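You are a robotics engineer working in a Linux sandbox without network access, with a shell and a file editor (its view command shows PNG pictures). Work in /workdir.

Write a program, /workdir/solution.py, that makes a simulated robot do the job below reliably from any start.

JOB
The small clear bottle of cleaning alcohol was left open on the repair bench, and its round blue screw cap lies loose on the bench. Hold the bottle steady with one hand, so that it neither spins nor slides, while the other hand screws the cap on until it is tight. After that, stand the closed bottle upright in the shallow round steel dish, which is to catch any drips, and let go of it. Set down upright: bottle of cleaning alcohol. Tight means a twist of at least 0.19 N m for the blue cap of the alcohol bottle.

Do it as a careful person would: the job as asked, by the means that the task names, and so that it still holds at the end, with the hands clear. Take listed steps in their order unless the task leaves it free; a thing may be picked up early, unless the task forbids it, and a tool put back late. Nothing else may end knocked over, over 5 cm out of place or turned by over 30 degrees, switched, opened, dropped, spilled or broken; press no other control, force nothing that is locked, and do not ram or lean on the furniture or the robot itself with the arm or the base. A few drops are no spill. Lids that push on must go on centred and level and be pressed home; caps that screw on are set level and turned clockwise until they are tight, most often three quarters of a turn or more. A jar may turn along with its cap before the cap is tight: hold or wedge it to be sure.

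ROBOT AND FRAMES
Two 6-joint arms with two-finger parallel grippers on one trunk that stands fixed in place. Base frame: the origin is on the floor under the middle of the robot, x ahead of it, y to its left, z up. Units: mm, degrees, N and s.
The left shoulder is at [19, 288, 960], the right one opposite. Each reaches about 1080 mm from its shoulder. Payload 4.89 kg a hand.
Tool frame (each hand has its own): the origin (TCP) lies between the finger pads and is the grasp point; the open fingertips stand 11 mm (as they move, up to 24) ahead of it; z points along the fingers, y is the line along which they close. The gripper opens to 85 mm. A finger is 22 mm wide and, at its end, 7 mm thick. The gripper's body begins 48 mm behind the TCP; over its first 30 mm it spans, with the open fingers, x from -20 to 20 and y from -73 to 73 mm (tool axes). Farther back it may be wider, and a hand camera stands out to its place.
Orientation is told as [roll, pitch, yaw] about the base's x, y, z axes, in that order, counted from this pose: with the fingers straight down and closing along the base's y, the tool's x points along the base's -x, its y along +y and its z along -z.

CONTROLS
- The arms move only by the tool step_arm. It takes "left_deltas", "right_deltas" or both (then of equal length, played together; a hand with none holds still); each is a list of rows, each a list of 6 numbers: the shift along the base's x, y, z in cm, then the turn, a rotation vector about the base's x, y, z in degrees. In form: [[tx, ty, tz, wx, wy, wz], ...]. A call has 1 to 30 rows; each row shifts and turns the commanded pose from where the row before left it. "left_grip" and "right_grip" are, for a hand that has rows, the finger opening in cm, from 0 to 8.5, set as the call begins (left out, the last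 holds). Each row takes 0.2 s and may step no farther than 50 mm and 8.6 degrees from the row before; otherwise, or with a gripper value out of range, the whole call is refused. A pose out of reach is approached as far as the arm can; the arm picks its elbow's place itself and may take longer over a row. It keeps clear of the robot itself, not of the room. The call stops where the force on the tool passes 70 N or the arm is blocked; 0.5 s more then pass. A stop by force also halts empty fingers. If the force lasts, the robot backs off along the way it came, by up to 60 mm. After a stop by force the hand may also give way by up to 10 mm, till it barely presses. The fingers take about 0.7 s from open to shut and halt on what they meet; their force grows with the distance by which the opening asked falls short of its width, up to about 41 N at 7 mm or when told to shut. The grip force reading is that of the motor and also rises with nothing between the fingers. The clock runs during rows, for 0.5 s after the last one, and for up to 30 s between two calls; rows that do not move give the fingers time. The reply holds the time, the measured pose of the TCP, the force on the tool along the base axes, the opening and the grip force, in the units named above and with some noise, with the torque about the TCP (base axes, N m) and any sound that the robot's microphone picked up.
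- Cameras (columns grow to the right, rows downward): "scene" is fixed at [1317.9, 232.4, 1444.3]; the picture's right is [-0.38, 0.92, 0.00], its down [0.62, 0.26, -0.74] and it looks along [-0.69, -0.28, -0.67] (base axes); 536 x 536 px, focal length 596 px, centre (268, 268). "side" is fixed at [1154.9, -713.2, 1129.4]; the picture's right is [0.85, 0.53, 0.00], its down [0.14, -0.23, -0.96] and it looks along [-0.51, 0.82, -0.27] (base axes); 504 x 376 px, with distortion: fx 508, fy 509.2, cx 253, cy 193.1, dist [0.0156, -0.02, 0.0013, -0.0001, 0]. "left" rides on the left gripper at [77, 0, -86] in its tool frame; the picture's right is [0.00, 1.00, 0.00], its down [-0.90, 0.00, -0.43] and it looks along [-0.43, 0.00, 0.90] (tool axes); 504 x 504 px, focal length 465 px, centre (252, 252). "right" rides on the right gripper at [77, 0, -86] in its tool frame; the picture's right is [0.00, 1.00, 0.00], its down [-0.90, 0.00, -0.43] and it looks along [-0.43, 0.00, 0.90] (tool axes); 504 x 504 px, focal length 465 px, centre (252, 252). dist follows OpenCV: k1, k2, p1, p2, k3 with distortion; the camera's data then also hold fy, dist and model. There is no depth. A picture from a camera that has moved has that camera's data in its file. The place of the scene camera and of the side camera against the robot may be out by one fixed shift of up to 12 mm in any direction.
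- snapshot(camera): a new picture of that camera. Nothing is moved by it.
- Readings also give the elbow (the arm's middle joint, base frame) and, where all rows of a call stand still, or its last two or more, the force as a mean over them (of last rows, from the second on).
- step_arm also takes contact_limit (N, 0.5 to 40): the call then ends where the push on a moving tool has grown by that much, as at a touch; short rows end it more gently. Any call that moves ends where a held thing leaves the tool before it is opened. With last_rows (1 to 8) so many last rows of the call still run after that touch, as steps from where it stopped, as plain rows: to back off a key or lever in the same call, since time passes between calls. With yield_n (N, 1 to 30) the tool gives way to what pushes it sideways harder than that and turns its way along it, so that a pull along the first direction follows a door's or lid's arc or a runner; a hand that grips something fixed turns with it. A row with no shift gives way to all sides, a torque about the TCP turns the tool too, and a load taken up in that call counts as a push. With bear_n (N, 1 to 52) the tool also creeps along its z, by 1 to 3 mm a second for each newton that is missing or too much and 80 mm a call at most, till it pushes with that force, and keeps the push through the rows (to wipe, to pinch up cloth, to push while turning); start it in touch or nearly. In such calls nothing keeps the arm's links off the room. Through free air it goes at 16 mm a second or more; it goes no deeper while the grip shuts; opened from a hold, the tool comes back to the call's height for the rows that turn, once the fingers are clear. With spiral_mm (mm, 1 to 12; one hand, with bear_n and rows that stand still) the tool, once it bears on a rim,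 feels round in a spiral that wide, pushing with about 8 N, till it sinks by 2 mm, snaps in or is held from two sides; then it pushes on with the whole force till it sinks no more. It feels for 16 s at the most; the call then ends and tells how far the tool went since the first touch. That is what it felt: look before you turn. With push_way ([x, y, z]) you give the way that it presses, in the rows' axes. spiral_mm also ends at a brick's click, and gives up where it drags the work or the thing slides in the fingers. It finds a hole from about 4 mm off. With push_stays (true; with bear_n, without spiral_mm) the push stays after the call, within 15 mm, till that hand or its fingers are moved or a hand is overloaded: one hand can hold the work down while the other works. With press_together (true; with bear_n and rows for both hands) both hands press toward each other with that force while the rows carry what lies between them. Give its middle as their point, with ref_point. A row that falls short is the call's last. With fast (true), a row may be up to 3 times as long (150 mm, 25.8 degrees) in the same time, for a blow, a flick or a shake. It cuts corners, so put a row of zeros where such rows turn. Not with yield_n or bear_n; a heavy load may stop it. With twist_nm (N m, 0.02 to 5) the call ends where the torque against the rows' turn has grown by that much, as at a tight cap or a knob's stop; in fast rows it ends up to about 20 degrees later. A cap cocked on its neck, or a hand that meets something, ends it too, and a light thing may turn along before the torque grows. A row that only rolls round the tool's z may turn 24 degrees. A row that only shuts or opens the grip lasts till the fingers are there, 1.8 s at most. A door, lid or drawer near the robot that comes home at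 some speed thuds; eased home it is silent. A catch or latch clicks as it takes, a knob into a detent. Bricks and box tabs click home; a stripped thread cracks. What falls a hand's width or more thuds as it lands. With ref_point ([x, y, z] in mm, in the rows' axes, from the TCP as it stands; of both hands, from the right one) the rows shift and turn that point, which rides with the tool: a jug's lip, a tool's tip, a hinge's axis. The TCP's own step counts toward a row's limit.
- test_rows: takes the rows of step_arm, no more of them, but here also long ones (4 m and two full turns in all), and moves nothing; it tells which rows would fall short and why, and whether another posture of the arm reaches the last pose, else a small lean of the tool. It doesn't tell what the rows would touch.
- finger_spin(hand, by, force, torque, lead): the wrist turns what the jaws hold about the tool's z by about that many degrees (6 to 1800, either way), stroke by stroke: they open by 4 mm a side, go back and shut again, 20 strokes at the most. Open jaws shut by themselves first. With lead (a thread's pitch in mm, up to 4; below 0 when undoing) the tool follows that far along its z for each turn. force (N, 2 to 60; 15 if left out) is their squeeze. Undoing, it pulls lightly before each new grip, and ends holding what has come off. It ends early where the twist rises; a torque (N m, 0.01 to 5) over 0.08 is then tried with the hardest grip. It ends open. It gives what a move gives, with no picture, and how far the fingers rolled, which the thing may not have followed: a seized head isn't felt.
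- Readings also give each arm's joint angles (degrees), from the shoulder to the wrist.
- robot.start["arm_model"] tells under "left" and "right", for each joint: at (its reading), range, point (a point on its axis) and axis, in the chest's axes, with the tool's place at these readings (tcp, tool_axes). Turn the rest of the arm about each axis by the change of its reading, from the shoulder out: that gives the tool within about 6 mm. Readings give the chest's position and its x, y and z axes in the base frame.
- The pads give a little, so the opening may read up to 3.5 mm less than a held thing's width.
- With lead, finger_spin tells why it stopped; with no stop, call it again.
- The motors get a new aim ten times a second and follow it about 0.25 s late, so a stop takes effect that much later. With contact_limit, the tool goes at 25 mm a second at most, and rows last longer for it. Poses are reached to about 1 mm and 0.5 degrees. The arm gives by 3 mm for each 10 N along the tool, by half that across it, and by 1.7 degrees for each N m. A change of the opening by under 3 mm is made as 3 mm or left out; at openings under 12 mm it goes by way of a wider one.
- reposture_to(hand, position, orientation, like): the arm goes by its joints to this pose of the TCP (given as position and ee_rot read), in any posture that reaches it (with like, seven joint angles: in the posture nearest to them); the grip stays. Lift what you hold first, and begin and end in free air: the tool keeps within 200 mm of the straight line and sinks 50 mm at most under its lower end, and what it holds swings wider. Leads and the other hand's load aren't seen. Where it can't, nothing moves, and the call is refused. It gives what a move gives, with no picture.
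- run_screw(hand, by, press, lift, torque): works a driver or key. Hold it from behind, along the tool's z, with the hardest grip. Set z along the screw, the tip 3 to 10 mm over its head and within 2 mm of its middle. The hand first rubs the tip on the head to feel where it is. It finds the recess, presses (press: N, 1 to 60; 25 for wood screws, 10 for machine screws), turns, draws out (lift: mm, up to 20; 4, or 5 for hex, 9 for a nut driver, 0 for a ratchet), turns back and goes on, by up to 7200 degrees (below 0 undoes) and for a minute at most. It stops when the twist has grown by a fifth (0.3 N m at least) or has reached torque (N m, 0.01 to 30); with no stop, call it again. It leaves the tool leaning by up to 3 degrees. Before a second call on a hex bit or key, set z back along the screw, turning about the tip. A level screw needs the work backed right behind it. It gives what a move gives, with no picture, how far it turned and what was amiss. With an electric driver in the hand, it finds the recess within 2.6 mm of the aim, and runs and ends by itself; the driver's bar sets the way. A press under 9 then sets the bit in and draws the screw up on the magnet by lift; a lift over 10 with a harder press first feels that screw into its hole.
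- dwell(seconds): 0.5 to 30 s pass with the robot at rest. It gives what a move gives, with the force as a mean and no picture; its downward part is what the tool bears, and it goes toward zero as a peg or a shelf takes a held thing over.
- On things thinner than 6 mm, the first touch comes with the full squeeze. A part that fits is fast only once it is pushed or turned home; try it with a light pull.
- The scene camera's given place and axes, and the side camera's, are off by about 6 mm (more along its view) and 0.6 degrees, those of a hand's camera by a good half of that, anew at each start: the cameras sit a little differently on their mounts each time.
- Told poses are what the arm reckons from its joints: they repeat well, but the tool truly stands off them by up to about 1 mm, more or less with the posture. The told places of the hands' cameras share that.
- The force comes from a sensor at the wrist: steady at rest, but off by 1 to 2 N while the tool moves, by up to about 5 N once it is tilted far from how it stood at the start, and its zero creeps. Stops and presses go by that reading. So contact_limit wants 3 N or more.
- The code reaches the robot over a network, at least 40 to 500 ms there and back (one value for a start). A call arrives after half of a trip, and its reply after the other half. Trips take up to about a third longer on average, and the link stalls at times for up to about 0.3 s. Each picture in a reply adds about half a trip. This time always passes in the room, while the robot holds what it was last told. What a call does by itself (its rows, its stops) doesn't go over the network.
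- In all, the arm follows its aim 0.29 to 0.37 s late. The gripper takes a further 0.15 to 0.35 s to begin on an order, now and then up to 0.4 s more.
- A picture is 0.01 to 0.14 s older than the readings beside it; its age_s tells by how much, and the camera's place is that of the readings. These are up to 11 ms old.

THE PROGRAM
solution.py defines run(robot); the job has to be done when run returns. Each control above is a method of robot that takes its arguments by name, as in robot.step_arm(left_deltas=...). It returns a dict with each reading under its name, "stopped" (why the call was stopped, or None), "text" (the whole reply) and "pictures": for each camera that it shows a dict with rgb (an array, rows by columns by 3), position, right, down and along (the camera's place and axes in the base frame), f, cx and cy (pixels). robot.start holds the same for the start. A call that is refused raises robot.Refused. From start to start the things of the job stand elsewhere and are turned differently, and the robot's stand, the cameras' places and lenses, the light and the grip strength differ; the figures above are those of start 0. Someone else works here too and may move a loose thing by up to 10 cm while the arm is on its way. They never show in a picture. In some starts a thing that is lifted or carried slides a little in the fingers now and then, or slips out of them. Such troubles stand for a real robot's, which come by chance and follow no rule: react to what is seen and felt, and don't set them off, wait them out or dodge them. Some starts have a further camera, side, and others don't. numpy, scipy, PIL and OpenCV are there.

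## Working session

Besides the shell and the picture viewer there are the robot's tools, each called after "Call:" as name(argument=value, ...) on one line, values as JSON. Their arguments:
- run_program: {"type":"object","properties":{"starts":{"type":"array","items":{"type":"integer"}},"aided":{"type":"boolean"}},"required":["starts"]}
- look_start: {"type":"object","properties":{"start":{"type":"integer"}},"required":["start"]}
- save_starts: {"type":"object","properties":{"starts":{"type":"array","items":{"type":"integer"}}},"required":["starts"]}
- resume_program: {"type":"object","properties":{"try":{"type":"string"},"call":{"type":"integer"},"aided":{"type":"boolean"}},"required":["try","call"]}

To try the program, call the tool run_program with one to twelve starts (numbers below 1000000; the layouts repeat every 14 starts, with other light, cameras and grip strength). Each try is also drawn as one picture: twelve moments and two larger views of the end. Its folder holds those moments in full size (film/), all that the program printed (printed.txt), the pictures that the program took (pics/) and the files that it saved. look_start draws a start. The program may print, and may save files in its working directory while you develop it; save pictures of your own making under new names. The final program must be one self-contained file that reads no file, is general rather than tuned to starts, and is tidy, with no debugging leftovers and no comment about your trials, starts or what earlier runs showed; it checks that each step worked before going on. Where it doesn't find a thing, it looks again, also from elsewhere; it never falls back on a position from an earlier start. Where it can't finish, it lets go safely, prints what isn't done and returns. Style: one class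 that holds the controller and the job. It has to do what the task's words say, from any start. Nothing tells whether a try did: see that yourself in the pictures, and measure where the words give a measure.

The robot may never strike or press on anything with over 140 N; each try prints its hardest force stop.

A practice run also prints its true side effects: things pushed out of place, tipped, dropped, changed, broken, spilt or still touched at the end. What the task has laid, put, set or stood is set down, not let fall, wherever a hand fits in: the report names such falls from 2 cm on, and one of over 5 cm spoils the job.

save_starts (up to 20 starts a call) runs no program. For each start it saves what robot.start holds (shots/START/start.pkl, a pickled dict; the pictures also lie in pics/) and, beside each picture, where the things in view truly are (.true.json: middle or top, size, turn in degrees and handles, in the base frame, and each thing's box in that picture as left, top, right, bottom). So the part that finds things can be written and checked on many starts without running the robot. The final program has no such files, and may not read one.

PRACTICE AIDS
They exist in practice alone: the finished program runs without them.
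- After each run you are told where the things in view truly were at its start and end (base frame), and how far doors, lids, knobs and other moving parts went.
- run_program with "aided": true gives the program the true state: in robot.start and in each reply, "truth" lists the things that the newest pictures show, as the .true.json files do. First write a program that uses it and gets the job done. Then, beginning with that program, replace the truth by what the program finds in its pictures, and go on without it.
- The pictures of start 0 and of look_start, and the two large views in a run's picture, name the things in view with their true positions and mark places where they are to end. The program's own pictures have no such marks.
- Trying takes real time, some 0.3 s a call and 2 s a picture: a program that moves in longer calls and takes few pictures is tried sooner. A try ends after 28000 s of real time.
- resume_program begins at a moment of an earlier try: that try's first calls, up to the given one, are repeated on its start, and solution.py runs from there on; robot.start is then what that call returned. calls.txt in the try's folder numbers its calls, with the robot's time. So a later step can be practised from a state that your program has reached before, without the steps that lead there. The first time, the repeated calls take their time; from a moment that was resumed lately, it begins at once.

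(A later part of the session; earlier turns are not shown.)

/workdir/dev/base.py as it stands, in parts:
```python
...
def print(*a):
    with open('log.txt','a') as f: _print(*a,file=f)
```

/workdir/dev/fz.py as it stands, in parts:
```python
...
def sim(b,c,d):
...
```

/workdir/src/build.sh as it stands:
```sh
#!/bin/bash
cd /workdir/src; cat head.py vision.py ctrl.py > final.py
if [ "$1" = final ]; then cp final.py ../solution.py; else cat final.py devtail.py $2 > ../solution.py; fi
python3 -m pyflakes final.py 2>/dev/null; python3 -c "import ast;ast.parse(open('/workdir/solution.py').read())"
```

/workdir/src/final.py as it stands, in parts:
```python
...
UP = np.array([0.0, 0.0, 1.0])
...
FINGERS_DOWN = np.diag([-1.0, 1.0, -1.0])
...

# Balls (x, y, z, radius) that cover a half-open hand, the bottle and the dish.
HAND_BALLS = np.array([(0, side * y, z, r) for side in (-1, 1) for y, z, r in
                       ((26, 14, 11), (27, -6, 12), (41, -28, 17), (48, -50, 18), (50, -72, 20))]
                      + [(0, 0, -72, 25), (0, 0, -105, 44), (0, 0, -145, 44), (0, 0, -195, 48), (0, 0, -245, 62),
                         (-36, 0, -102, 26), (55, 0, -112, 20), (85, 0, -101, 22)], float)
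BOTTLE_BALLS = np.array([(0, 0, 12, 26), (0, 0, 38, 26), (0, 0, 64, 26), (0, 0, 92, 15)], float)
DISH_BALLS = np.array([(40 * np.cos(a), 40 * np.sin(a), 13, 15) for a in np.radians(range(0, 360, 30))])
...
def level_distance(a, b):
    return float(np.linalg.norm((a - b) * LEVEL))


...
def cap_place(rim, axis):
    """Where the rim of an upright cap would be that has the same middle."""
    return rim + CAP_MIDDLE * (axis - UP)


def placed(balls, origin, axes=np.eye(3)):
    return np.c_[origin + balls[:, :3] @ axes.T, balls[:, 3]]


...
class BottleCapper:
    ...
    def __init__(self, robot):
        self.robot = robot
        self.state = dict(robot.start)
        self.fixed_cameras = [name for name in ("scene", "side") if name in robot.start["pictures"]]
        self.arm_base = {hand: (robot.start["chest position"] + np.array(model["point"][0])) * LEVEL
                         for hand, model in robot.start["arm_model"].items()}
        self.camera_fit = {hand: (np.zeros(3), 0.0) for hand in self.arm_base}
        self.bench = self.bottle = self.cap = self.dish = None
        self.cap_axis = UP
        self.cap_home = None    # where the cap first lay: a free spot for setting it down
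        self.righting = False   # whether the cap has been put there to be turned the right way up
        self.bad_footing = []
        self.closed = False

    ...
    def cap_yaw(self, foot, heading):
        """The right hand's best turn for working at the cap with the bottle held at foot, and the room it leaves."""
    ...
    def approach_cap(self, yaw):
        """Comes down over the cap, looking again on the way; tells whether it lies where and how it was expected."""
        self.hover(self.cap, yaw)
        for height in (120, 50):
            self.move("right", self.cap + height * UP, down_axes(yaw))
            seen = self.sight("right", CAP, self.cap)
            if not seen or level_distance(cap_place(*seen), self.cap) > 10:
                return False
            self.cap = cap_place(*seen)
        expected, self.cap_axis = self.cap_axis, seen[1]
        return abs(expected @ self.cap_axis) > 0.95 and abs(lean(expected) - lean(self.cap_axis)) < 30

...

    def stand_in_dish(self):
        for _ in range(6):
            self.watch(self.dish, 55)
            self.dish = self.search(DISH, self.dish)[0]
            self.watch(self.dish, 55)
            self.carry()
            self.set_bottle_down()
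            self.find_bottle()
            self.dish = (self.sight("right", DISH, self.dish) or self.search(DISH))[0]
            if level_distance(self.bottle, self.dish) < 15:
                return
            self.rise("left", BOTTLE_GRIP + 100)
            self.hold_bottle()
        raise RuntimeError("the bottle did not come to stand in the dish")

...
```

```bash
cd /workdir/src; cat vision.py
```

```text
def unit(v):
    return v / np.maximum(np.linalg.norm(v, axis=-1, keepdims=True), 1e-9)


def project(pic, points):
    """Pixels (..., 2) of base-frame points."""
    d = (points - pic["position"]) @ np.array([pic["right"], pic["down"], pic["along"]]).T
    xy = d[..., :2] / np.maximum(d[..., 2:], 1.0)
    if "dist" in pic:
        r2 = np.minimum((xy ** 2).sum(-1, keepdims=True), 1.0)
        xy = xy * (1 + pic["dist"][0] * r2 + pic["dist"][1] * r2 ** 2)
    return xy * [pic["f"], pic.get("fy", pic["f"])] + [pic["cx"] - 0.5, pic["cy"] - 0.5]


def rays(pic, pixels):
    """Unit directions through the pixels."""
    xy = (np.asarray(pixels, float) + 0.5 - [pic["cx"], pic["cy"]]) / pic["f"]
    return unit(xy[..., :1] * pic["right"] + xy[..., 1:] * pic["down"] + pic["along"])


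def sample(image, pixels):
    """Image values at pixels (N, K, 2); zero outside the picture."""
    return cv2.remap(image, pixels.astype(np.float32), None, cv2.INTER_LINEAR)


def edge_field(pic, blur):
    """Edge directions as doubled angles, scaled to about 1 on a clear edge of any contrast."""
    key = ("edges", blur)
    if key not in pic:
        rgb = pic["rgb"].astype(np.float32)
        r, g, b = cv2.split(rgb * (110.0 / max(float(np.percentile(rgb.mean(2), 60)), 40.0)))
        planes = cv2.GaussianBlur(np.dstack([(r + g + b) / 3, r - b, g - (r + b) / 2]), (0, 0), blur)
        gx, gy = (cv2.Scharr(planes, -1, *d) * float(np.hypot(blur, 1.0) / 32) for d in ((1, 0), (0, 1)))
        field = np.dstack([(gx * gx - gy * gy).sum(2), (2 * gx * gy).sum(2)])
        energy = np.linalg.norm(field, axis=2)
        near = cv2.dilate(energy, np.ones((2 * int(1.5 * blur + 1) + 1,) * 2, np.uint8))
        pic[key] = field / (np.sqrt(energy * near) + 9.0)[..., None]
    return pic[key]


def edge_match(pic, points, tangents, seen, blur):
    """Per row, how much of the curve lies along edges of the picture: about 0 for none, 1 for all."""
    pixels = project(pic, points)
    du, dv = np.moveaxis(project(pic, points + 0.1 * tangents) - pixels, -1, 0)
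    length = np.hypot(du, dv) + 1e-9
    field = sample(edge_field(pic, blur), pixels)
    fit = (field[..., 0] * (dv * dv - du * du) - field[..., 1] * 2 * du * dv) / length
    return (fit * seen).sum(1) / ((length * seen).sum(1) + 1e-9)


def outline(shape, eye, feet, axes, spacing):
    """Points, tangents and visibility of the edges that a round thing shows, for many poses at once."""
    axes = np.broadcast_to(axes, feet.shape)
    to_eye = eye - feet
    height = (to_eye * axes).sum(1, keepdims=True)
    across = to_eye - height * axes
    away = np.maximum(np.linalg.norm(across, axis=1, keepdims=True), 1e-6)
    profile = shape["profile"]
    parts = []
    facing = [np.where(height < profile[0][1], -2.0, 2.0)]
    for (r0, z0), (r1, z1) in zip(profile, profile[1:]):
        cos = (r0 + (r1 - r0) / (z1 - z0) * (height - z0)) / away
        facing.append(cos)
        count = int(np.hypot(r1 - r0, z1 - z0) / spacing)
        t = (np.arange(count) + 0.5) / max(count, 1)
        for side in (-1, 1):
            angle = side * np.arccos(np.clip(cos, -1, 1))
            parts.append((r0 + t * (r1 - r0), z0 + t * (z1 - z0), angle, r1 - r0, z1 - z0, 0.0, np.abs(cos) < 1))
    top_r, top_z = profile[-1]
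    for i, (r, z) in list(enumerate(profile + shape["rings"]))[shape.get("footless", False):]:
        angle = np.linspace(0, 2 * np.pi, 4 * int(np.pi * r / spacing / 2 + 1), endpoint=False)
        cos = np.cos(angle)
        if i < len(profile) - 1:
            seen = (cos > facing[i]) != (cos > facing[i + 1])
        else:
            t = (top_z - z) / np.maximum(height - z, 1.0)
            seen = np.hypot(r * cos * (1 - t) + t * away, r * np.sin(angle) * (1 - t)) < top_r + 0.01
        parts.append((r, z, angle, 0.0, 0.0, 1.0, seen))
    columns = [np.concatenate(column, axis=1) for column in zip(*(np.broadcast_arrays(*p) for p in parts))]
    r, z, angle, dr, dz, dt, seen = (column[:, columns[-1].any(0), None] for column in columns)
    e1, e3 = unit(across)[:, None], axes[:, None]
    e2 = np.cross(e3, e1)
    radial, around = np.cos(angle) * e1 + np.sin(angle) * e2, np.cos(angle) * e2 - np.sin(angle) * e1
    return feet[:, None] + r * radial + z * e3, unit(dr * radial + dz * e3 + dt * around), seen[..., 0]


def grid(*counts):
    """All whole-numbered steps from -count to count along each axis."""
    return np.array(list(itertools.product(*(range(-int(n), int(n) + 1) for n in counts))), float)


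def climb(score, pose, steps, blur):
    """Pattern search from coarse to sharp edges; steps holds the pose changes that move the outline by a pixel."""
    moves = grid(*[1] * len(steps)) @ steps
    while True:
        for size in (0.7 * blur, 0.35 * blur) if blur > 1 else (0.5, 0.25, 0.12):
            for _ in range(10):
                best = int(score(pose + moves * size, blur).argmax())
                if best == len(moves) // 2:
                    break
                pose = pose + moves[best] * size
        if blur <= 1:
            return pose
        blur /= 2


def camera_shift(pic, tcp, axes):
    """How far a hand's camera truly sits from its told place (tool axes), from the pads of the open fingers."""
    points, tangents = [], []
    for (a, b), side in itertools.product(np.array(PAD_EDGES), (-1, 1)):
        line = np.linspace(a, b, int(np.linalg.norm(b - a) / 0.7)) * [1, side, 1]
        points.append(line)
        tangents.append(np.broadcast_to(unit(line[-1] - line[0]), line.shape))
    points, tangents = tcp + np.concatenate(points) @ axes.T, np.concatenate(tangents) @ axes.T

    def score(shifts, blur):
        return edge_match(pic, points - shifts[:, None], tangents, 1.0, blur)

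    steps = np.array([pic["right"], pic["down"], 2.2 * pic["along"]]) * 0.24
    shifts = grid(10, 10, 8) @ steps * 4
    shift = climb(score, shifts[score(shifts, 4).argmax()], steps, 2)
    return axes.T @ shift, float(score(shift[None], 1)[0])


def extent(shape):
    """Height of a shape's middle, and its largest distance from that middle."""
    r, z = np.array(shape["profile"]).T
    middle = (z[0] + z[-1]) / 2
    return middle, float(np.hypot(r, z - middle).max())


def distinct_best(poses, scores, apart, count):
    """Indices of the best poses, none closer to a better one than apart."""
    chosen = []
    for i in np.argsort(-scores)[:400]:
        if all(np.linalg.norm(poses[i] - poses[other]) > apart for other in chosen):
            chosen.append(i)
        if len(chosen) == count:
            break
    return chosen


def locate(pic, shape, foot, across, depth, axis=UP, lean_ways=()):
    """Fits a round thing whose foot is within across (sideways) and depth (along the view) of foot.

    Its axis may lean towards each of lean_ways. Returns match, foot and axis.
    """
    middle, size = extent(shape)
    view = foot + middle * axis - pic["position"]
    distance = np.linalg.norm(view)
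    pixel = distance / pic["f"]
    sideways = unit(np.cross(view, pic["down"]))
    steps = np.zeros((3 + len(lean_ways), 6))
    steps[:3, :3] = np.array([sideways, np.cross(unit(view), sideways), view / size]) * pixel
    steps[3:, 3:] = np.reshape(lean_ways, (-1, 3)) * 1.5 * pixel / size

    def place(poses):
        axes = unit(poses[:, 3:])
        return poses[:, :3] - middle * axes, axes

    def score(poses, blur):
        spacing = max(size / 14, 1.2 * blur * pixel)
        return edge_match(pic, *outline(shape, pic["position"], *place(poses), spacing), blur)

    reach = np.array([across, across, depth * size / distance]) / pixel
    blur = 2
    while np.prod(2 * reach / (1.3 * blur) + 1) > 6000:
        blur *= 2
    cells = grid(*np.round(reach / (1.3 * blur)))
    first, stride = np.r_[foot + middle * axis, axis], steps[:3] * 1.3 * blur
    seeds = cells[distinct_best(cells, score(first + cells @ stride, blur), 1.9, 4)]
    fits = np.array([climb(score, first + seed @ stride, steps, blur) for seed in seeds])
    # A thin wall shows two edges, so the best fit may still lie one wall's thickness off.
    nearby = fits[score(fits, 1).argmax()] + grid(5, 5, 3) @ steps[:3] * 1.3
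    best = climb(score, nearby[score(nearby, 1).argmax()], steps, 1)[None]
    feet, axes = place(best)
    return float(score(best, 1)[0]), feet[0], axes[0]


def colour_mask(pic, colour):
    """Where the picture is "blue" like the cap, "bluish" like the cap in shade, or "grey" like steel or plastic."""
    if colour not in pic:
        r, g, b = cv2.split(cv2.GaussianBlur(pic["rgb"].astype(np.float32), (0, 0), 1.0) + 4.0)
        blue = (b > 1.3 * g) & (b > 1.55 * r)
        masks = {"blue": blue, "bluish": (b > 1.17 * g) & (b > 1.3 * r), "grey": (r < 1.5 * b) & ~blue & (g > 35)}
        pic.update({name: mask.astype(np.float32) for name, mask in masks.items()})
    return pic[colour]


def share_inside(pic, colour, shape, foot, axis, scales=(0.2, 0.5, 0.8)):
    """Share of a colour on scaled copies of a thing's outline."""
    points, _, seen = outline(shape, pic["position"], foot[None], axis, 4.0)
    centre = foot + extent(shape)[0] * axis
    copies = centre + (points[seen] - centre) * np.array(scales)[:, None, None]
    return float(sample(colour_mask(pic, colour), project(pic, copies)).mean())


def right_colours(pic, shape, foot, axis):
    """Whether a fitted thing is blue where its cap is, or else mostly grey."""
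    if "cap_at" in shape:
        return share_inside(pic, "bluish", CAP, foot + shape["cap_at"] * axis, axis) > 0.65
    return share_inside(pic, "grey", shape, foot, axis) > 0.5


def orient_cap(pic, foot, axis):
    """The cap's rim and its axis from rim to top; the end that faces the camera is open if it shows an inner ring."""
    middle = foot + CAP_MIDDLE * axis
    facing = axis * np.sign(axis @ (pic["position"] - middle))
    turns = Rotation.from_rotvec(np.outer(np.radians(range(0, 360, 8)), facing))
    around = turns.apply(unit(np.cross(facing, pic["down"])))
    ring = middle + CAP_MIDDLE * facing + 12.2 * around
    axis = -facing if edge_match(pic, ring[None], np.cross(facing, around)[None], 1.0, 1)[0] > 0.4 else facing
    return middle - CAP_MIDDLE * axis, axis


def in_work_area(points):
    return (points[..., 0] > 300) & (np.linalg.norm(points[..., :2], axis=-1) < 1200)


def find_standing(pic, shape, bench, near):
    """Fits of a grey thing that stands on the bench, near a known place or anywhere in the picture."""
    middle, size = extent(shape)
    ways = rays(pic, np.argwhere(cv2.blur(colour_mask(pic, "grey"), (9, 9))[::3, ::3] > 0.4)[:, ::-1] * 3)
    ways = ways[ways[:, 2] < -0.15]
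    feet = pic["position"] + ways * (bench + middle - pic["position"][2]) / ways[:, 2:] - middle * UP
    feet = feet[in_work_area(feet)]
    guesses = [] if near is None else [near]
    if len(feet):
        scores = np.concatenate([edge_match(pic, *outline(shape, pic["position"], part, UP, size / 6), 2)
                                 for part in np.array_split(feet, 1 + len(feet) // 4000)])
        guesses += list(feet[distinct_best(feet, scores, 30.0, 3)])
    fits = []
    for guess in guesses:
        distance = np.linalg.norm(guess - pic["position"])
        match, foot, _ = locate(pic, shape, guess, 0.012 * distance, 0.02 * distance)
        view = foot + middle * UP - pic["position"]
        if abs(foot[2] - bench) < max(20.0, -0.08 * view[2]):
            # The dish's size tells its distance less well than the height of the bench does.
            fits.append((match, foot + view * (bench - foot[2]) / view[2] * (shape is DISH), UP))
    return fits


def fit_any_attitude(pic, shape, way, distance):
    """Fits the cap or the closed bottle, however it lies, where the cap is seen along way at about this distance."""
    height = shape["cap_at"] + CAP_MIDDLE
    size = extent(shape)[1]

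    def refine(middle, axis):
        across = unit(np.cross(axis, [0.6, 0.8, 0.001]))
        return locate(pic, shape, middle - height * axis, 2.5, 0.06 * distance, axis, (across, np.cross(axis, across)))

    # The cap's end may mirror the bench, which puts its middle off that of the blue spot, along its axis.
    attitudes = ATTITUDES * np.sign(-ATTITUDES @ way)[:, None] if shape is CAP else ATTITUDES
    middles = np.vstack([pic["position"] + share * distance * way + off * attitudes
                         for share in np.linspace(0.7, 1.15, 7) for off in (0.0, 3.0)])
    axes = np.tile(attitudes, (14, 1))
    scores = edge_match(pic, *outline(shape, pic["position"], middles - height * axes, axes, size / 12),
                        2 if size * pic["f"] / distance < 40 else 4)
    fits = [refine(middles[i], axes[i]) for i in distinct_best(axes, scores, 0.3, 4)]
    _, foot, axis = max(fits, key=lambda fit: fit[0])
    fits.append(refine(foot + height * axis, axis - 2 * (axis @ way) * way))  # its mirror image looks much the same
    return max(fits, key=lambda fit: fit[0])


def find_by_cap(pic, shape, near):
    """Fits of the cap or the closed bottle: upright near a known place, and at each blue spot of the cap's shape."""
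    fits = [] if near is None else [locate(pic, shape, near, 8.0, 12.0)]
    blue = cv2.morphologyEx(colour_mask(pic, "blue"), cv2.MORPH_OPEN, np.ones((3, 3))).astype(np.uint8)
    _, _, boxes, centres = cv2.connectedComponentsWithStats(blue)
    for (left, top, wide, high, area), centre in zip(boxes[1:], centres[1:]):
        cut_off = min(left, top, blue.shape[1] - left - wide, blue.shape[0] - top - high) == 0
        if cut_off or area < 60 or area < 0.45 * wide * high or max(wide, high) > 2.6 * min(wide, high):
            continue
        way = rays(pic, centre)
        distance = pic["f"] * np.sqrt(650.0 / area / (way @ pic["along"]) ** 3)
        middle = pic["position"] + distance * way
        if not in_work_area(pic["position"] + 0.85 * distance * way):
            continue
        fit = locate(pic, shape, middle - (shape["cap_at"] + CAP_MIDDLE) * UP, 3.0, 0.2 * distance)
        if fit[0] < shape["match"] + 0.2:
            turned = fit_any_attitude(pic, shape, way, distance)
            fit = turned if turned[0] > fit[0] + 0.05 else fit
        if share_inside(pic, "blue", CAP, fit[1] + shape["cap_at"] * fit[2], fit[2], (1.6, 1.9)) < 0.4:
            fits.append(fit)
    return fits
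```

```bash
cd /workdir/src; sed -n 215,330p ctrl.py; cat inj7.py; cat devtail.py
```

```text
        self.bottle = self.search(OPEN_BOTTLE)[0]
        self.bench = (self.cap[2] + self.bottle[2]) / 2
        self.dish = self.search(DISH)[0]

    # Planning

    def cap_yaw(self, foot, heading):
        """The right hand's best turn for working at the cap with the bottle held at foot, and the room it leaves."""
        others = np.vstack([placed(HAND_BALLS, grip_point(foot, heading), side_axes(heading)),
                            placed(BOTTLE_BALLS, foot), placed(DISH_BALLS, self.dish), *self.bad_footing])
        way_down = np.vstack([placed(HAND_BALLS, height * UP, FINGERS_DOWN) for height in range(25, 176, 25)])
        yaws = range(-120, 181, 10)
        if not upright(self.cap_axis) and not upright(-self.cap_axis):
            yaws = range(int(heading_of(self.cap_axis) + 120) % 180 - 120, 181, 180)
        options = []
        for yaw in yaws:
            room = straight = gap(placed(way_down, self.cap, down_axes(yaw) @ FINGERS_DOWN), others)
            for axes in (down_axes(yaw, pitch) for pitch in TIPPING if self.righting):
                spare = DOWN_REACH + 14 - level_distance(self.cap - WRIST * axes[:, 2], self.arm_base["right"])
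                hand = np.vstack([placed(HAND_BALLS, self.cap + height * UP, axes) for height in (25, 55, 90)])
                room = min(room, spare, gap(hand, others))
            options.append((straight > 3, min(room, 25.0) - 0.02 * abs((yaw - heading + 90) % 180 - 90), room, yaw))
        *_, room, yaw = max(options)
        return yaw, room

    def plan(self):
        """Where and from which side the left hand best holds the bottle, so that the right hand can work."""
        radial = heading_of(self.bottle - self.arm_base["left"])
        held = self.holds("left")
        headings = [self.heading()] * held + [radial + turn for turn in (0, -12, -24, -36, -48, 12, 24)]
        shifts = [np.zeros(3)] + [far * direction(way) for far in range(20, 161, 20) for way in (180, 220, 140, 95)]
        options = []
        for shift, (rank, heading) in itertools.product(shifts[:1] if self.closed else shifts, enumerate(headings)):
            path = np.linspace(self.bottle, self.bottle + shift, 5)
            grips = [grip_point(foot, heading) for foot in path]
            flaws = [max(level_distance(grip - WRIST * direction(heading), self.arm_base["left"]) for grip in grips)
                     - WRIST_REACH,
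                     6 - min(gap(placed(HAND_BALLS, grip, side_axes(heading)), placed(DISH_BALLS, self.dish))
                             for grip in [grips[0] - 50 * direction(heading)] + grips)]
            if not self.closed:
                # Towards the robot and to its right, the bench counts as free only up to the bottle and the cap.
                flaws += [level_distance(path[-1], self.arm_base["right"]) - DOWN_REACH + 2 * (not held),
                          (5 if held and not options else 12) - self.cap_yaw(path[-1], heading)[1],
                          *(np.minimum(self.cap_home + [0, 55, 0], self.bottle) - 15 - path[-1])[:2]]
                for thing, room in ((self.cap, 50.0), (self.cap_home, 50.0), (self.dish, 88.0)):
                    apart = [level_distance(foot, thing) for foot in path]
                    flaws.append(min(room, apart[0] - 2) - min(apart))
            flaw = sum(max(value, 0.0) for value in flaws)
            options.append((20 * flaw + np.linalg.norm(shift) + 3 * rank, len(options), path[-1], heading))
            if flaw == 0:
                break
        return min(options)[2:]

    # The bottle in the left hand

    def hold_bottle(self):
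        """Closes in on the bottle from the side, looking again at every stage, and grips it."""
        shape = CLOSED_BOTTLE if self.closed else OPEN_BOTTLE
        for _ in range(6):
            heading = self.plan()[1]
            for back, up in ((170, 100), (125, 10), (70, 0)):
                stage = grip_point(self.bottle, heading) - back * direction(heading) + up * UP
                self.move("left", stage, side_axes(heading))
                seen = self.sight("left", shape, self.bottle)
                if not seen or level_distance(seen[0], self.bottle) > 20 or lean(seen[1]) > 10:
                    break
                self.bottle = seen[0]
            else:
                if self.grip_bottle(heading):
                    return
            self.rise("left", BOTTLE_GRIP + 100)
            self.find_bottle()
        raise RuntimeError("the bottle could not be gripped")

    def find_bottle(self):
        self.bottle, axis = self.search(CLOSED_BOTTLE if self.closed else OPEN_BOTTLE, self.bottle)
        if lean(axis) > 10:
            raise RuntimeError("the bottle has fallen over")

    def grip_bottle(self, heading):
        """Moves the open fingers round the bottle and shuts them; tells whether they hold it."""
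        top = CLOSED_TOP if self.closed else OPEN_TOP
        self.move("left", grip_point(self.bottle, heading), side_axes(heading), stride=15.0)
        seen = self.fit_close("left", top, self.bottle, 12.0)
        if not seen:
            return False
        if np.linalg.norm(grip_point(seen[0], heading) - self.position("left")) > 1.5:
            self.move("left", grip_point(seen[0], heading), side_axes(heading), stride=8.0)
        self.grip("left", 0)
        seen = self.fit_close("left", top, seen[0])
        if not seen or not self.holds("left", BOTTLE_WIDTH):
            self.grip("left", 85)
            return False
        self.bottle = seen[0]
        if not self.closed:
            self.bench = self.bottle[2]
        return True

    def regrip_bottle(self):
        """Lets the bottle stand free for a moment and grips it afresh."""
        self.grip("left", 85)
        if not self.grip_bottle(self.heading()):
            self.rise("left", BOTTLE_GRIP + 100)
            self.find_bottle()
            self.hold_bottle()

    def shift_bottle(self, place, heading):
        """Moves the open bottle a hair above the bench to a better place, stopping early if it slides in the grip."""
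        start, turn = self.position("left"), heading - self.heading()
        shift = (grip_point(place, heading) - start) * LEVEL
        held = self.move("left", start + 4 * UP, stride=4.0)
        count = int(np.ceil(max(np.linalg.norm(shift) / 14, abs(turn) / 12)))
        for share in np.arange(1, count + 1) / count:
            axes = side_axes(heading - (1 - share) * turn)
            held = held and self.move("left", start + 4 * UP + share * shift, axes, stride=7.0)
            expected = self.position("left") - grip_point(np.zeros(3), self.heading())


# ---- dev: first rearrange bottle and dish into a new layout (truth), then do the job from the start pose ----
def run(robot):
    norm = np.linalg.norm
    j = BottleCapper(robot); j.survey(); j.hold_bottle()
    T = {}
    for t in list(robot.start['truth']) + list(j._truth.values()): T[t['name'][:3]] = np.array(t['centre'][:2], float)
    c, w = T['blu'], T.get('whi', T['blu'])
    w = [np.array(t['centre'][:2]) for t in robot.start['truth'] if 'wipe' in t['name']][0]
    rng = np.random.default_rng(int(robot.start['right_position'][0] * 10 + robot.start['pictures']['scene']['position'][0] * 10) + 7)
    def disc(r):
        a = rng.uniform(0, 6.283); return r * np.sqrt(rng.uniform()) * np.array([np.cos(a), np.sin(a)])
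    L = []
    while len(L) < 25:
        b = c + [70, 105] + disc(125); d = c + [270, 115] + disc(125)
        if norm(b - d) < 100 or norm(b - c) < 55 or b[0] < w[0] + 20 or max(b[1], d[1] + 30) > c[1] + 200: continue
        if (b[0] > c[0] + 45 and b[1] < c[1] + 20) or d[1] < c[1] + 45 or d[0] > w[0] + 420: continue
        if norm(d - [60, 420]) > 1035: continue
        L.append((b, d))
    kind = int(rng.integers(6))
    key = [lambda b, d: norm(b - d), lambda b, d: norm(b - c), lambda b, d: -b[0], lambda b, d: -b[1] - b[0] * 0.5,
           lambda b, d: d[0] - b[0], lambda b, d: b[0] + b[1] * 0.3][kind]
    b, d = min(L, key=lambda p: key(*p))
    def go(p, z, stride=15):
        h = heading_of(np.r_[p, 0] - j.arm_base['left'])
        j.move('left', grip_point(np.r_[p, j.bench + z], h), side_axes(h), stride=stride)
    for attempt in range(4):
        j.move('left', j.position('left') + 32 * UP, stride=8)
        if j.held_foot is not None and j.holds('left', 47) and j.fit_close('left', OPEN_TOP, j.position('left') - grip_point(np.zeros(3), j.heading())): break
        j.set_bottle_down(); j.find_bottle(); j.rise('left', 154); j.hold_bottle()
    go(T['ste'], 32); go(T['ste'], 7, 8); go(d + 18 * unit(d - T['ste']), 7, 8); go(d, 7, 8); go(d, 32, 8); go(b, 32)
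    j.set_bottle_down(); j.rise('left', 260)
    for h in ('right', 'left'):
        j.call('reposture_to', hand=h, position=[float(v) for v in robot.start[h + '_position']], orientation=[float(v) for v in robot.start[h + '_ee_rot']], like=[float(v) for v in robot.start[h + '_joint angles']])
    j.look('scene')
    now = {k[:3]: (t['centre'][:2], t['tilt']) for k, t in j._truth.items() if k[:3] in ('bot', 'ste', 'blu')}
    print('layout', kind, now); _log('DROP layout', kind, now)
    k = BottleCapper(robot); k.state = dict(j.state); k._n = j._n
    k.run()


# ---- dev logging ----
import pickle as _pk, time as _tm, traceback as _tb
np.set_printoptions(precision=1, suppress=True, linewidth=200)
_depth = [0]
def _log(*a):
    with open('log.txt', 'a') as f: print(' ' * _depth[0], *a, file=f)
def _fmt(v):
    if isinstance(v, dict): return v.get('name', 'top')
    if isinstance(v, np.ndarray): return 'axes' if v.ndim == 2 else str(v.round(2 if abs(v).max() < 1.01 else 1))
    if isinstance(v, (tuple, list)): return '(' + ', '.join(_fmt(x) for x in v) + ')'
    if isinstance(v, float): return f'{v:.1f}'
    return str(v)[:90]
def _wrap(name, pre):
    f = getattr(BottleCapper, name)
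    def g(self, *a, **k):
        if pre: _log(f'> {name} t={self.state["time_s"]}'); _depth[0] += 1
        try: r = f(self, *a, **k)
        finally:
            if pre: _depth[0] -= 1
        _log(f'{"<" if pre else "."} {name}{_fmt(a)} = {_fmt(r)}' + ('' if pre else f'  #{self._n - 1} {_last[0]}'))
        _last[0] = ''
        return r
    setattr(BottleCapper, name, g)
_last = ['']
_loc = locate
def locate(*a, **k):
    r = _loc(*a, **k); _last[0] += f' {r[0]:.2f}'; return r
_call = BottleCapper.call
def _logged_call(self, control, **k):
    r = _call(self, control, **k); S = self.state; self._n += 1
    for t in r.get('truth', []) or []: self._truth[t['name']] = t
    if control == 'snapshot':
        _pk.dump({'pic': {**r['pictures'][k['camera']], 'rgb': None}, 'cam': k['camera'], 'fit': dict(self.camera_fit), 'state': {a: b for a, b in S.items() if a != 'pictures'}, 'truth': dict(self._truth)}, open(f'p{self._n - 1:03d}.pkl', 'wb'))
        if self._truth: _log('  truth', ' '.join(f"{n[:3]}{t['centre']}/{t['tilt']}".replace('.0', '') for n, t in self._truth.items() if n[:3] in ('bot', 'blu', 'ste')))
    else:
        h = 'left' if 'left_deltas' in k or k.get('hand') == 'left' else 'right'
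        _log(f'  {self._n - 1} t={S["time_s"]} {h[0]}', S[h + '_position'], S[h + '_ee_rot'], 'w', S[h + '_gripper_width'], S[h + '_gripper_force'], 'F', S[h + '_wrist_force'], 'Tz', S[h + '_ft_torque'][2], str(r['stopped'] or '')[:100])
    return r
BottleCapper._n = 1; BottleCapper._truth = {}
BottleCapper.call = _logged_call
for _n in ('sight', 'fit_close', 'plan'): _wrap(_n, False)
for _n in [n for n in ('survey', 'search', 'hold_bottle', 'grip_bottle', 'shift_bottle', 'pick_cap', 'bring_cap', 'set_cap', 'put_cap_back', 'grip_on_neck', 'screw', 'close_bottle', 'carry', 'set_bottle_down', 'stand_in_dish', 'let_go', 'tip_cap', 'approach_cap', 'grip_cap', 'regrip_bottle', 'steady_bottle', 'raise_bottle') if hasattr(BottleCapper, n)]: _wrap(_n, True)
```

```bash
cd /workdir/src; python3 - <<'E'
import re
h=open('head.py').read()
h=h.replace('''# Balls (x, y, z, radius) that cover a half-open hand, the bottle and the dish.
''','''# Balls (x, y, z, radius) that cover a half-open hand, its camera's view of a cap 50 ahead, the bottle and the dish.
''')
h=h.replace('''BOTTLE_BALLS =''','''VIEW_BALLS = np.linspace((15, 0, 23, 6), (62, 0, -59, 0), 7)
BOTTLE_BALLS =''')
open('head.py','w').write(h)
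c=open('ctrl.py').read()
c=c.replace('''        self.bad_footing = []
''','''        self.bad_footing = []   # where the right fingertips met something above the bench
        self.blind_yaws = []    # the right hand's turns at which its camera lost the cap
''')
c=c.replace('''        way_down = np.vstack([placed(HAND_BALLS, height * UP, FINGERS_DOWN) for height in range(25, 176, 25)])
''','''        way_down = np.vstack([placed(HAND_BALLS, height * UP, FINGERS_DOWN) for height in range(25, 176, 25)]
                             + [placed(VIEW_BALLS, 50 * UP, FINGERS_DOWN)])
''')
c=c.replace('''            options.append((straight > 3, min(room, 25.0) - 0.02 * abs((yaw - heading + 90) % 180 - 90), room, yaw))
''','''            drawback = 0.02 * abs((yaw - heading + 90) % 180 - 90) + 8 * sum(abs(yaw - y) < 35 for y in self.blind_yaws)
            options.append((straight > 3, min(room, 25.0) - drawback, room, yaw))
''')
c=c.replace('''            if not seen or level_distance(cap_place(*seen), self.cap) > 10:
                return False
''','''            if not seen:
                self.blind_yaws.append(yaw)
            if not seen or level_distance(cap_place(*seen), self.cap) > 10:
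                return False
''')
c=c.replace('''    def stand_in_dish(self):
        for _ in range(6):''','''    def stand_in_dish(self):
        for _ in range(12):''')
open('ctrl.py','w').write(c)
E
./build.sh dev inj7.py; cat ../dev/fz.py; awk 'length>120' final.py
```

```text
import sys,numpy as np,importlib.util,time
spec=importlib.util.spec_from_file_location('f','/workdir/src/final.py'); F=importlib.util.module_from_spec(spec); spec.loader.exec_module(F)
from numpy.linalg import norm
class J(F.BottleCapper):
    def __init__(s,b,c,d):
        s.arm_base={'left':np.array([60.,420,0]),'right':np.array([60.,-420,0])}
        s.bench=760; s.bottle,s.cap,s.dish=(np.r_[p,760.] for p in (b,c,d)); s.cap_home=s.cap
        s.cap_axis=F.UP; s.righting=False; s.bad_footing=[]; s.closed=False; s.h=None
    def holds(s,*a): return s.h is not None
    def heading(s): return s.h if s.h is not None else -28
def layout(rng):
    def disc(r):
        a=rng.uniform(0,6.283); return r*np.sqrt(rng.uniform())*np.array([np.cos(a),np.sin(a)])
    while True:
        w=np.array([rng.choice([594,644,644,694]),rng.choice([-243,-193,-143])])
        c=w+(np.array([rng.uniform(-10,125),113]) if rng.random()<.5 else np.array([26,rng.uniform(60,190)]))
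        b=c+[70,105]+disc(120); d=c+[270,115]+disc(125)
        if norm(b-d)<105 or norm(b-c)<55 or b[0]<w[0]+20 or max(b[1],d[1]+30)>c[1]+200: continue
        if (b[0]>c[0]+45 and b[1]<c[1]+20) or d[1]<c[1]+45: continue
        if min(norm(d-[19,288]),norm(d-[19,-288]))>1030: continue
        return b,c,d
def sim(b,c,d):
    j=J(b,c,d); j.h=j.plan()[1]; log=[round(j.h)]
    first=F.gap(F.placed(F.HAND_BALLS,F.grip_point(j.bottle,j.h),F.side_axes(j.h)),F.placed(F.DISH_BALLS,j.dish))
    for _ in range(5):
        p,h=j.plan()
        if F.level_distance(p,j.bottle)<=1 and abs(h-j.h)<=1: break
        log.append(((p-j.bottle)[:2].round().tolist(),round(h))); j.bottle,j.h=p,h
    reach=F.level_distance(j.bottle,j.arm_base['right']); room=j.cap_yaw(j.bottle,j.h)[1]
    wrist=F.level_distance(F.grip_point(j.bottle,j.h)-237*F.direction(j.h),j.arm_base['left'])
    return reach,room,first,wrist,log,j
if __name__=='__main__':
    rng=np.random.default_rng(int(sys.argv[1])); bad=sh=0; N=int(sys.argv[2]); t=time.time(); far=[]
    for i in range(N):
        b,c,d=layout(rng); reach,room,first,wrist,log,j=sim(b,c,d); sh+=len(log)>1
        if len(log)>1: far.append(norm(j.bottle[:2]-b))
        if reach>886 or room<3 or first<3 or len(log)>3:
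            bad+=1
            if bad<=int(sys.argv[3]): print(b.round(),c.round(),d.round(),f'reach{reach:.0f} room{room:.0f} dishgap{first:.0f}',log)
    print('bad',bad,'shifted',sh,'of',N,'median/max shift',np.median(far).round(),max(far).round(),round(time.time()-t))
```

```bash
cd /workdir/dev; sed -i 's/s.bad_footing=\[\];/s.bad_footing=[]; s.blind_yaws=[];/' fz.py; python3 - <<'E'
import fz,numpy as np
r=fz.sim(np.array([683,16.]),np.array([670,-42.]),np.array([900,80.]));print(r[:5], r[5].cap_yaw(r[5].bottle,r[5].h))
E
timeout 500 python3 fz.py 5 120 5
```

```text
(760.4110730387873, 5.75796553584836, 140.28196773069038, 501.52609381758424, [-33]) (110, 5.75796553584836)
bad 0 shifted 22 of 120 median/max shift 40.0 100.0 11
```

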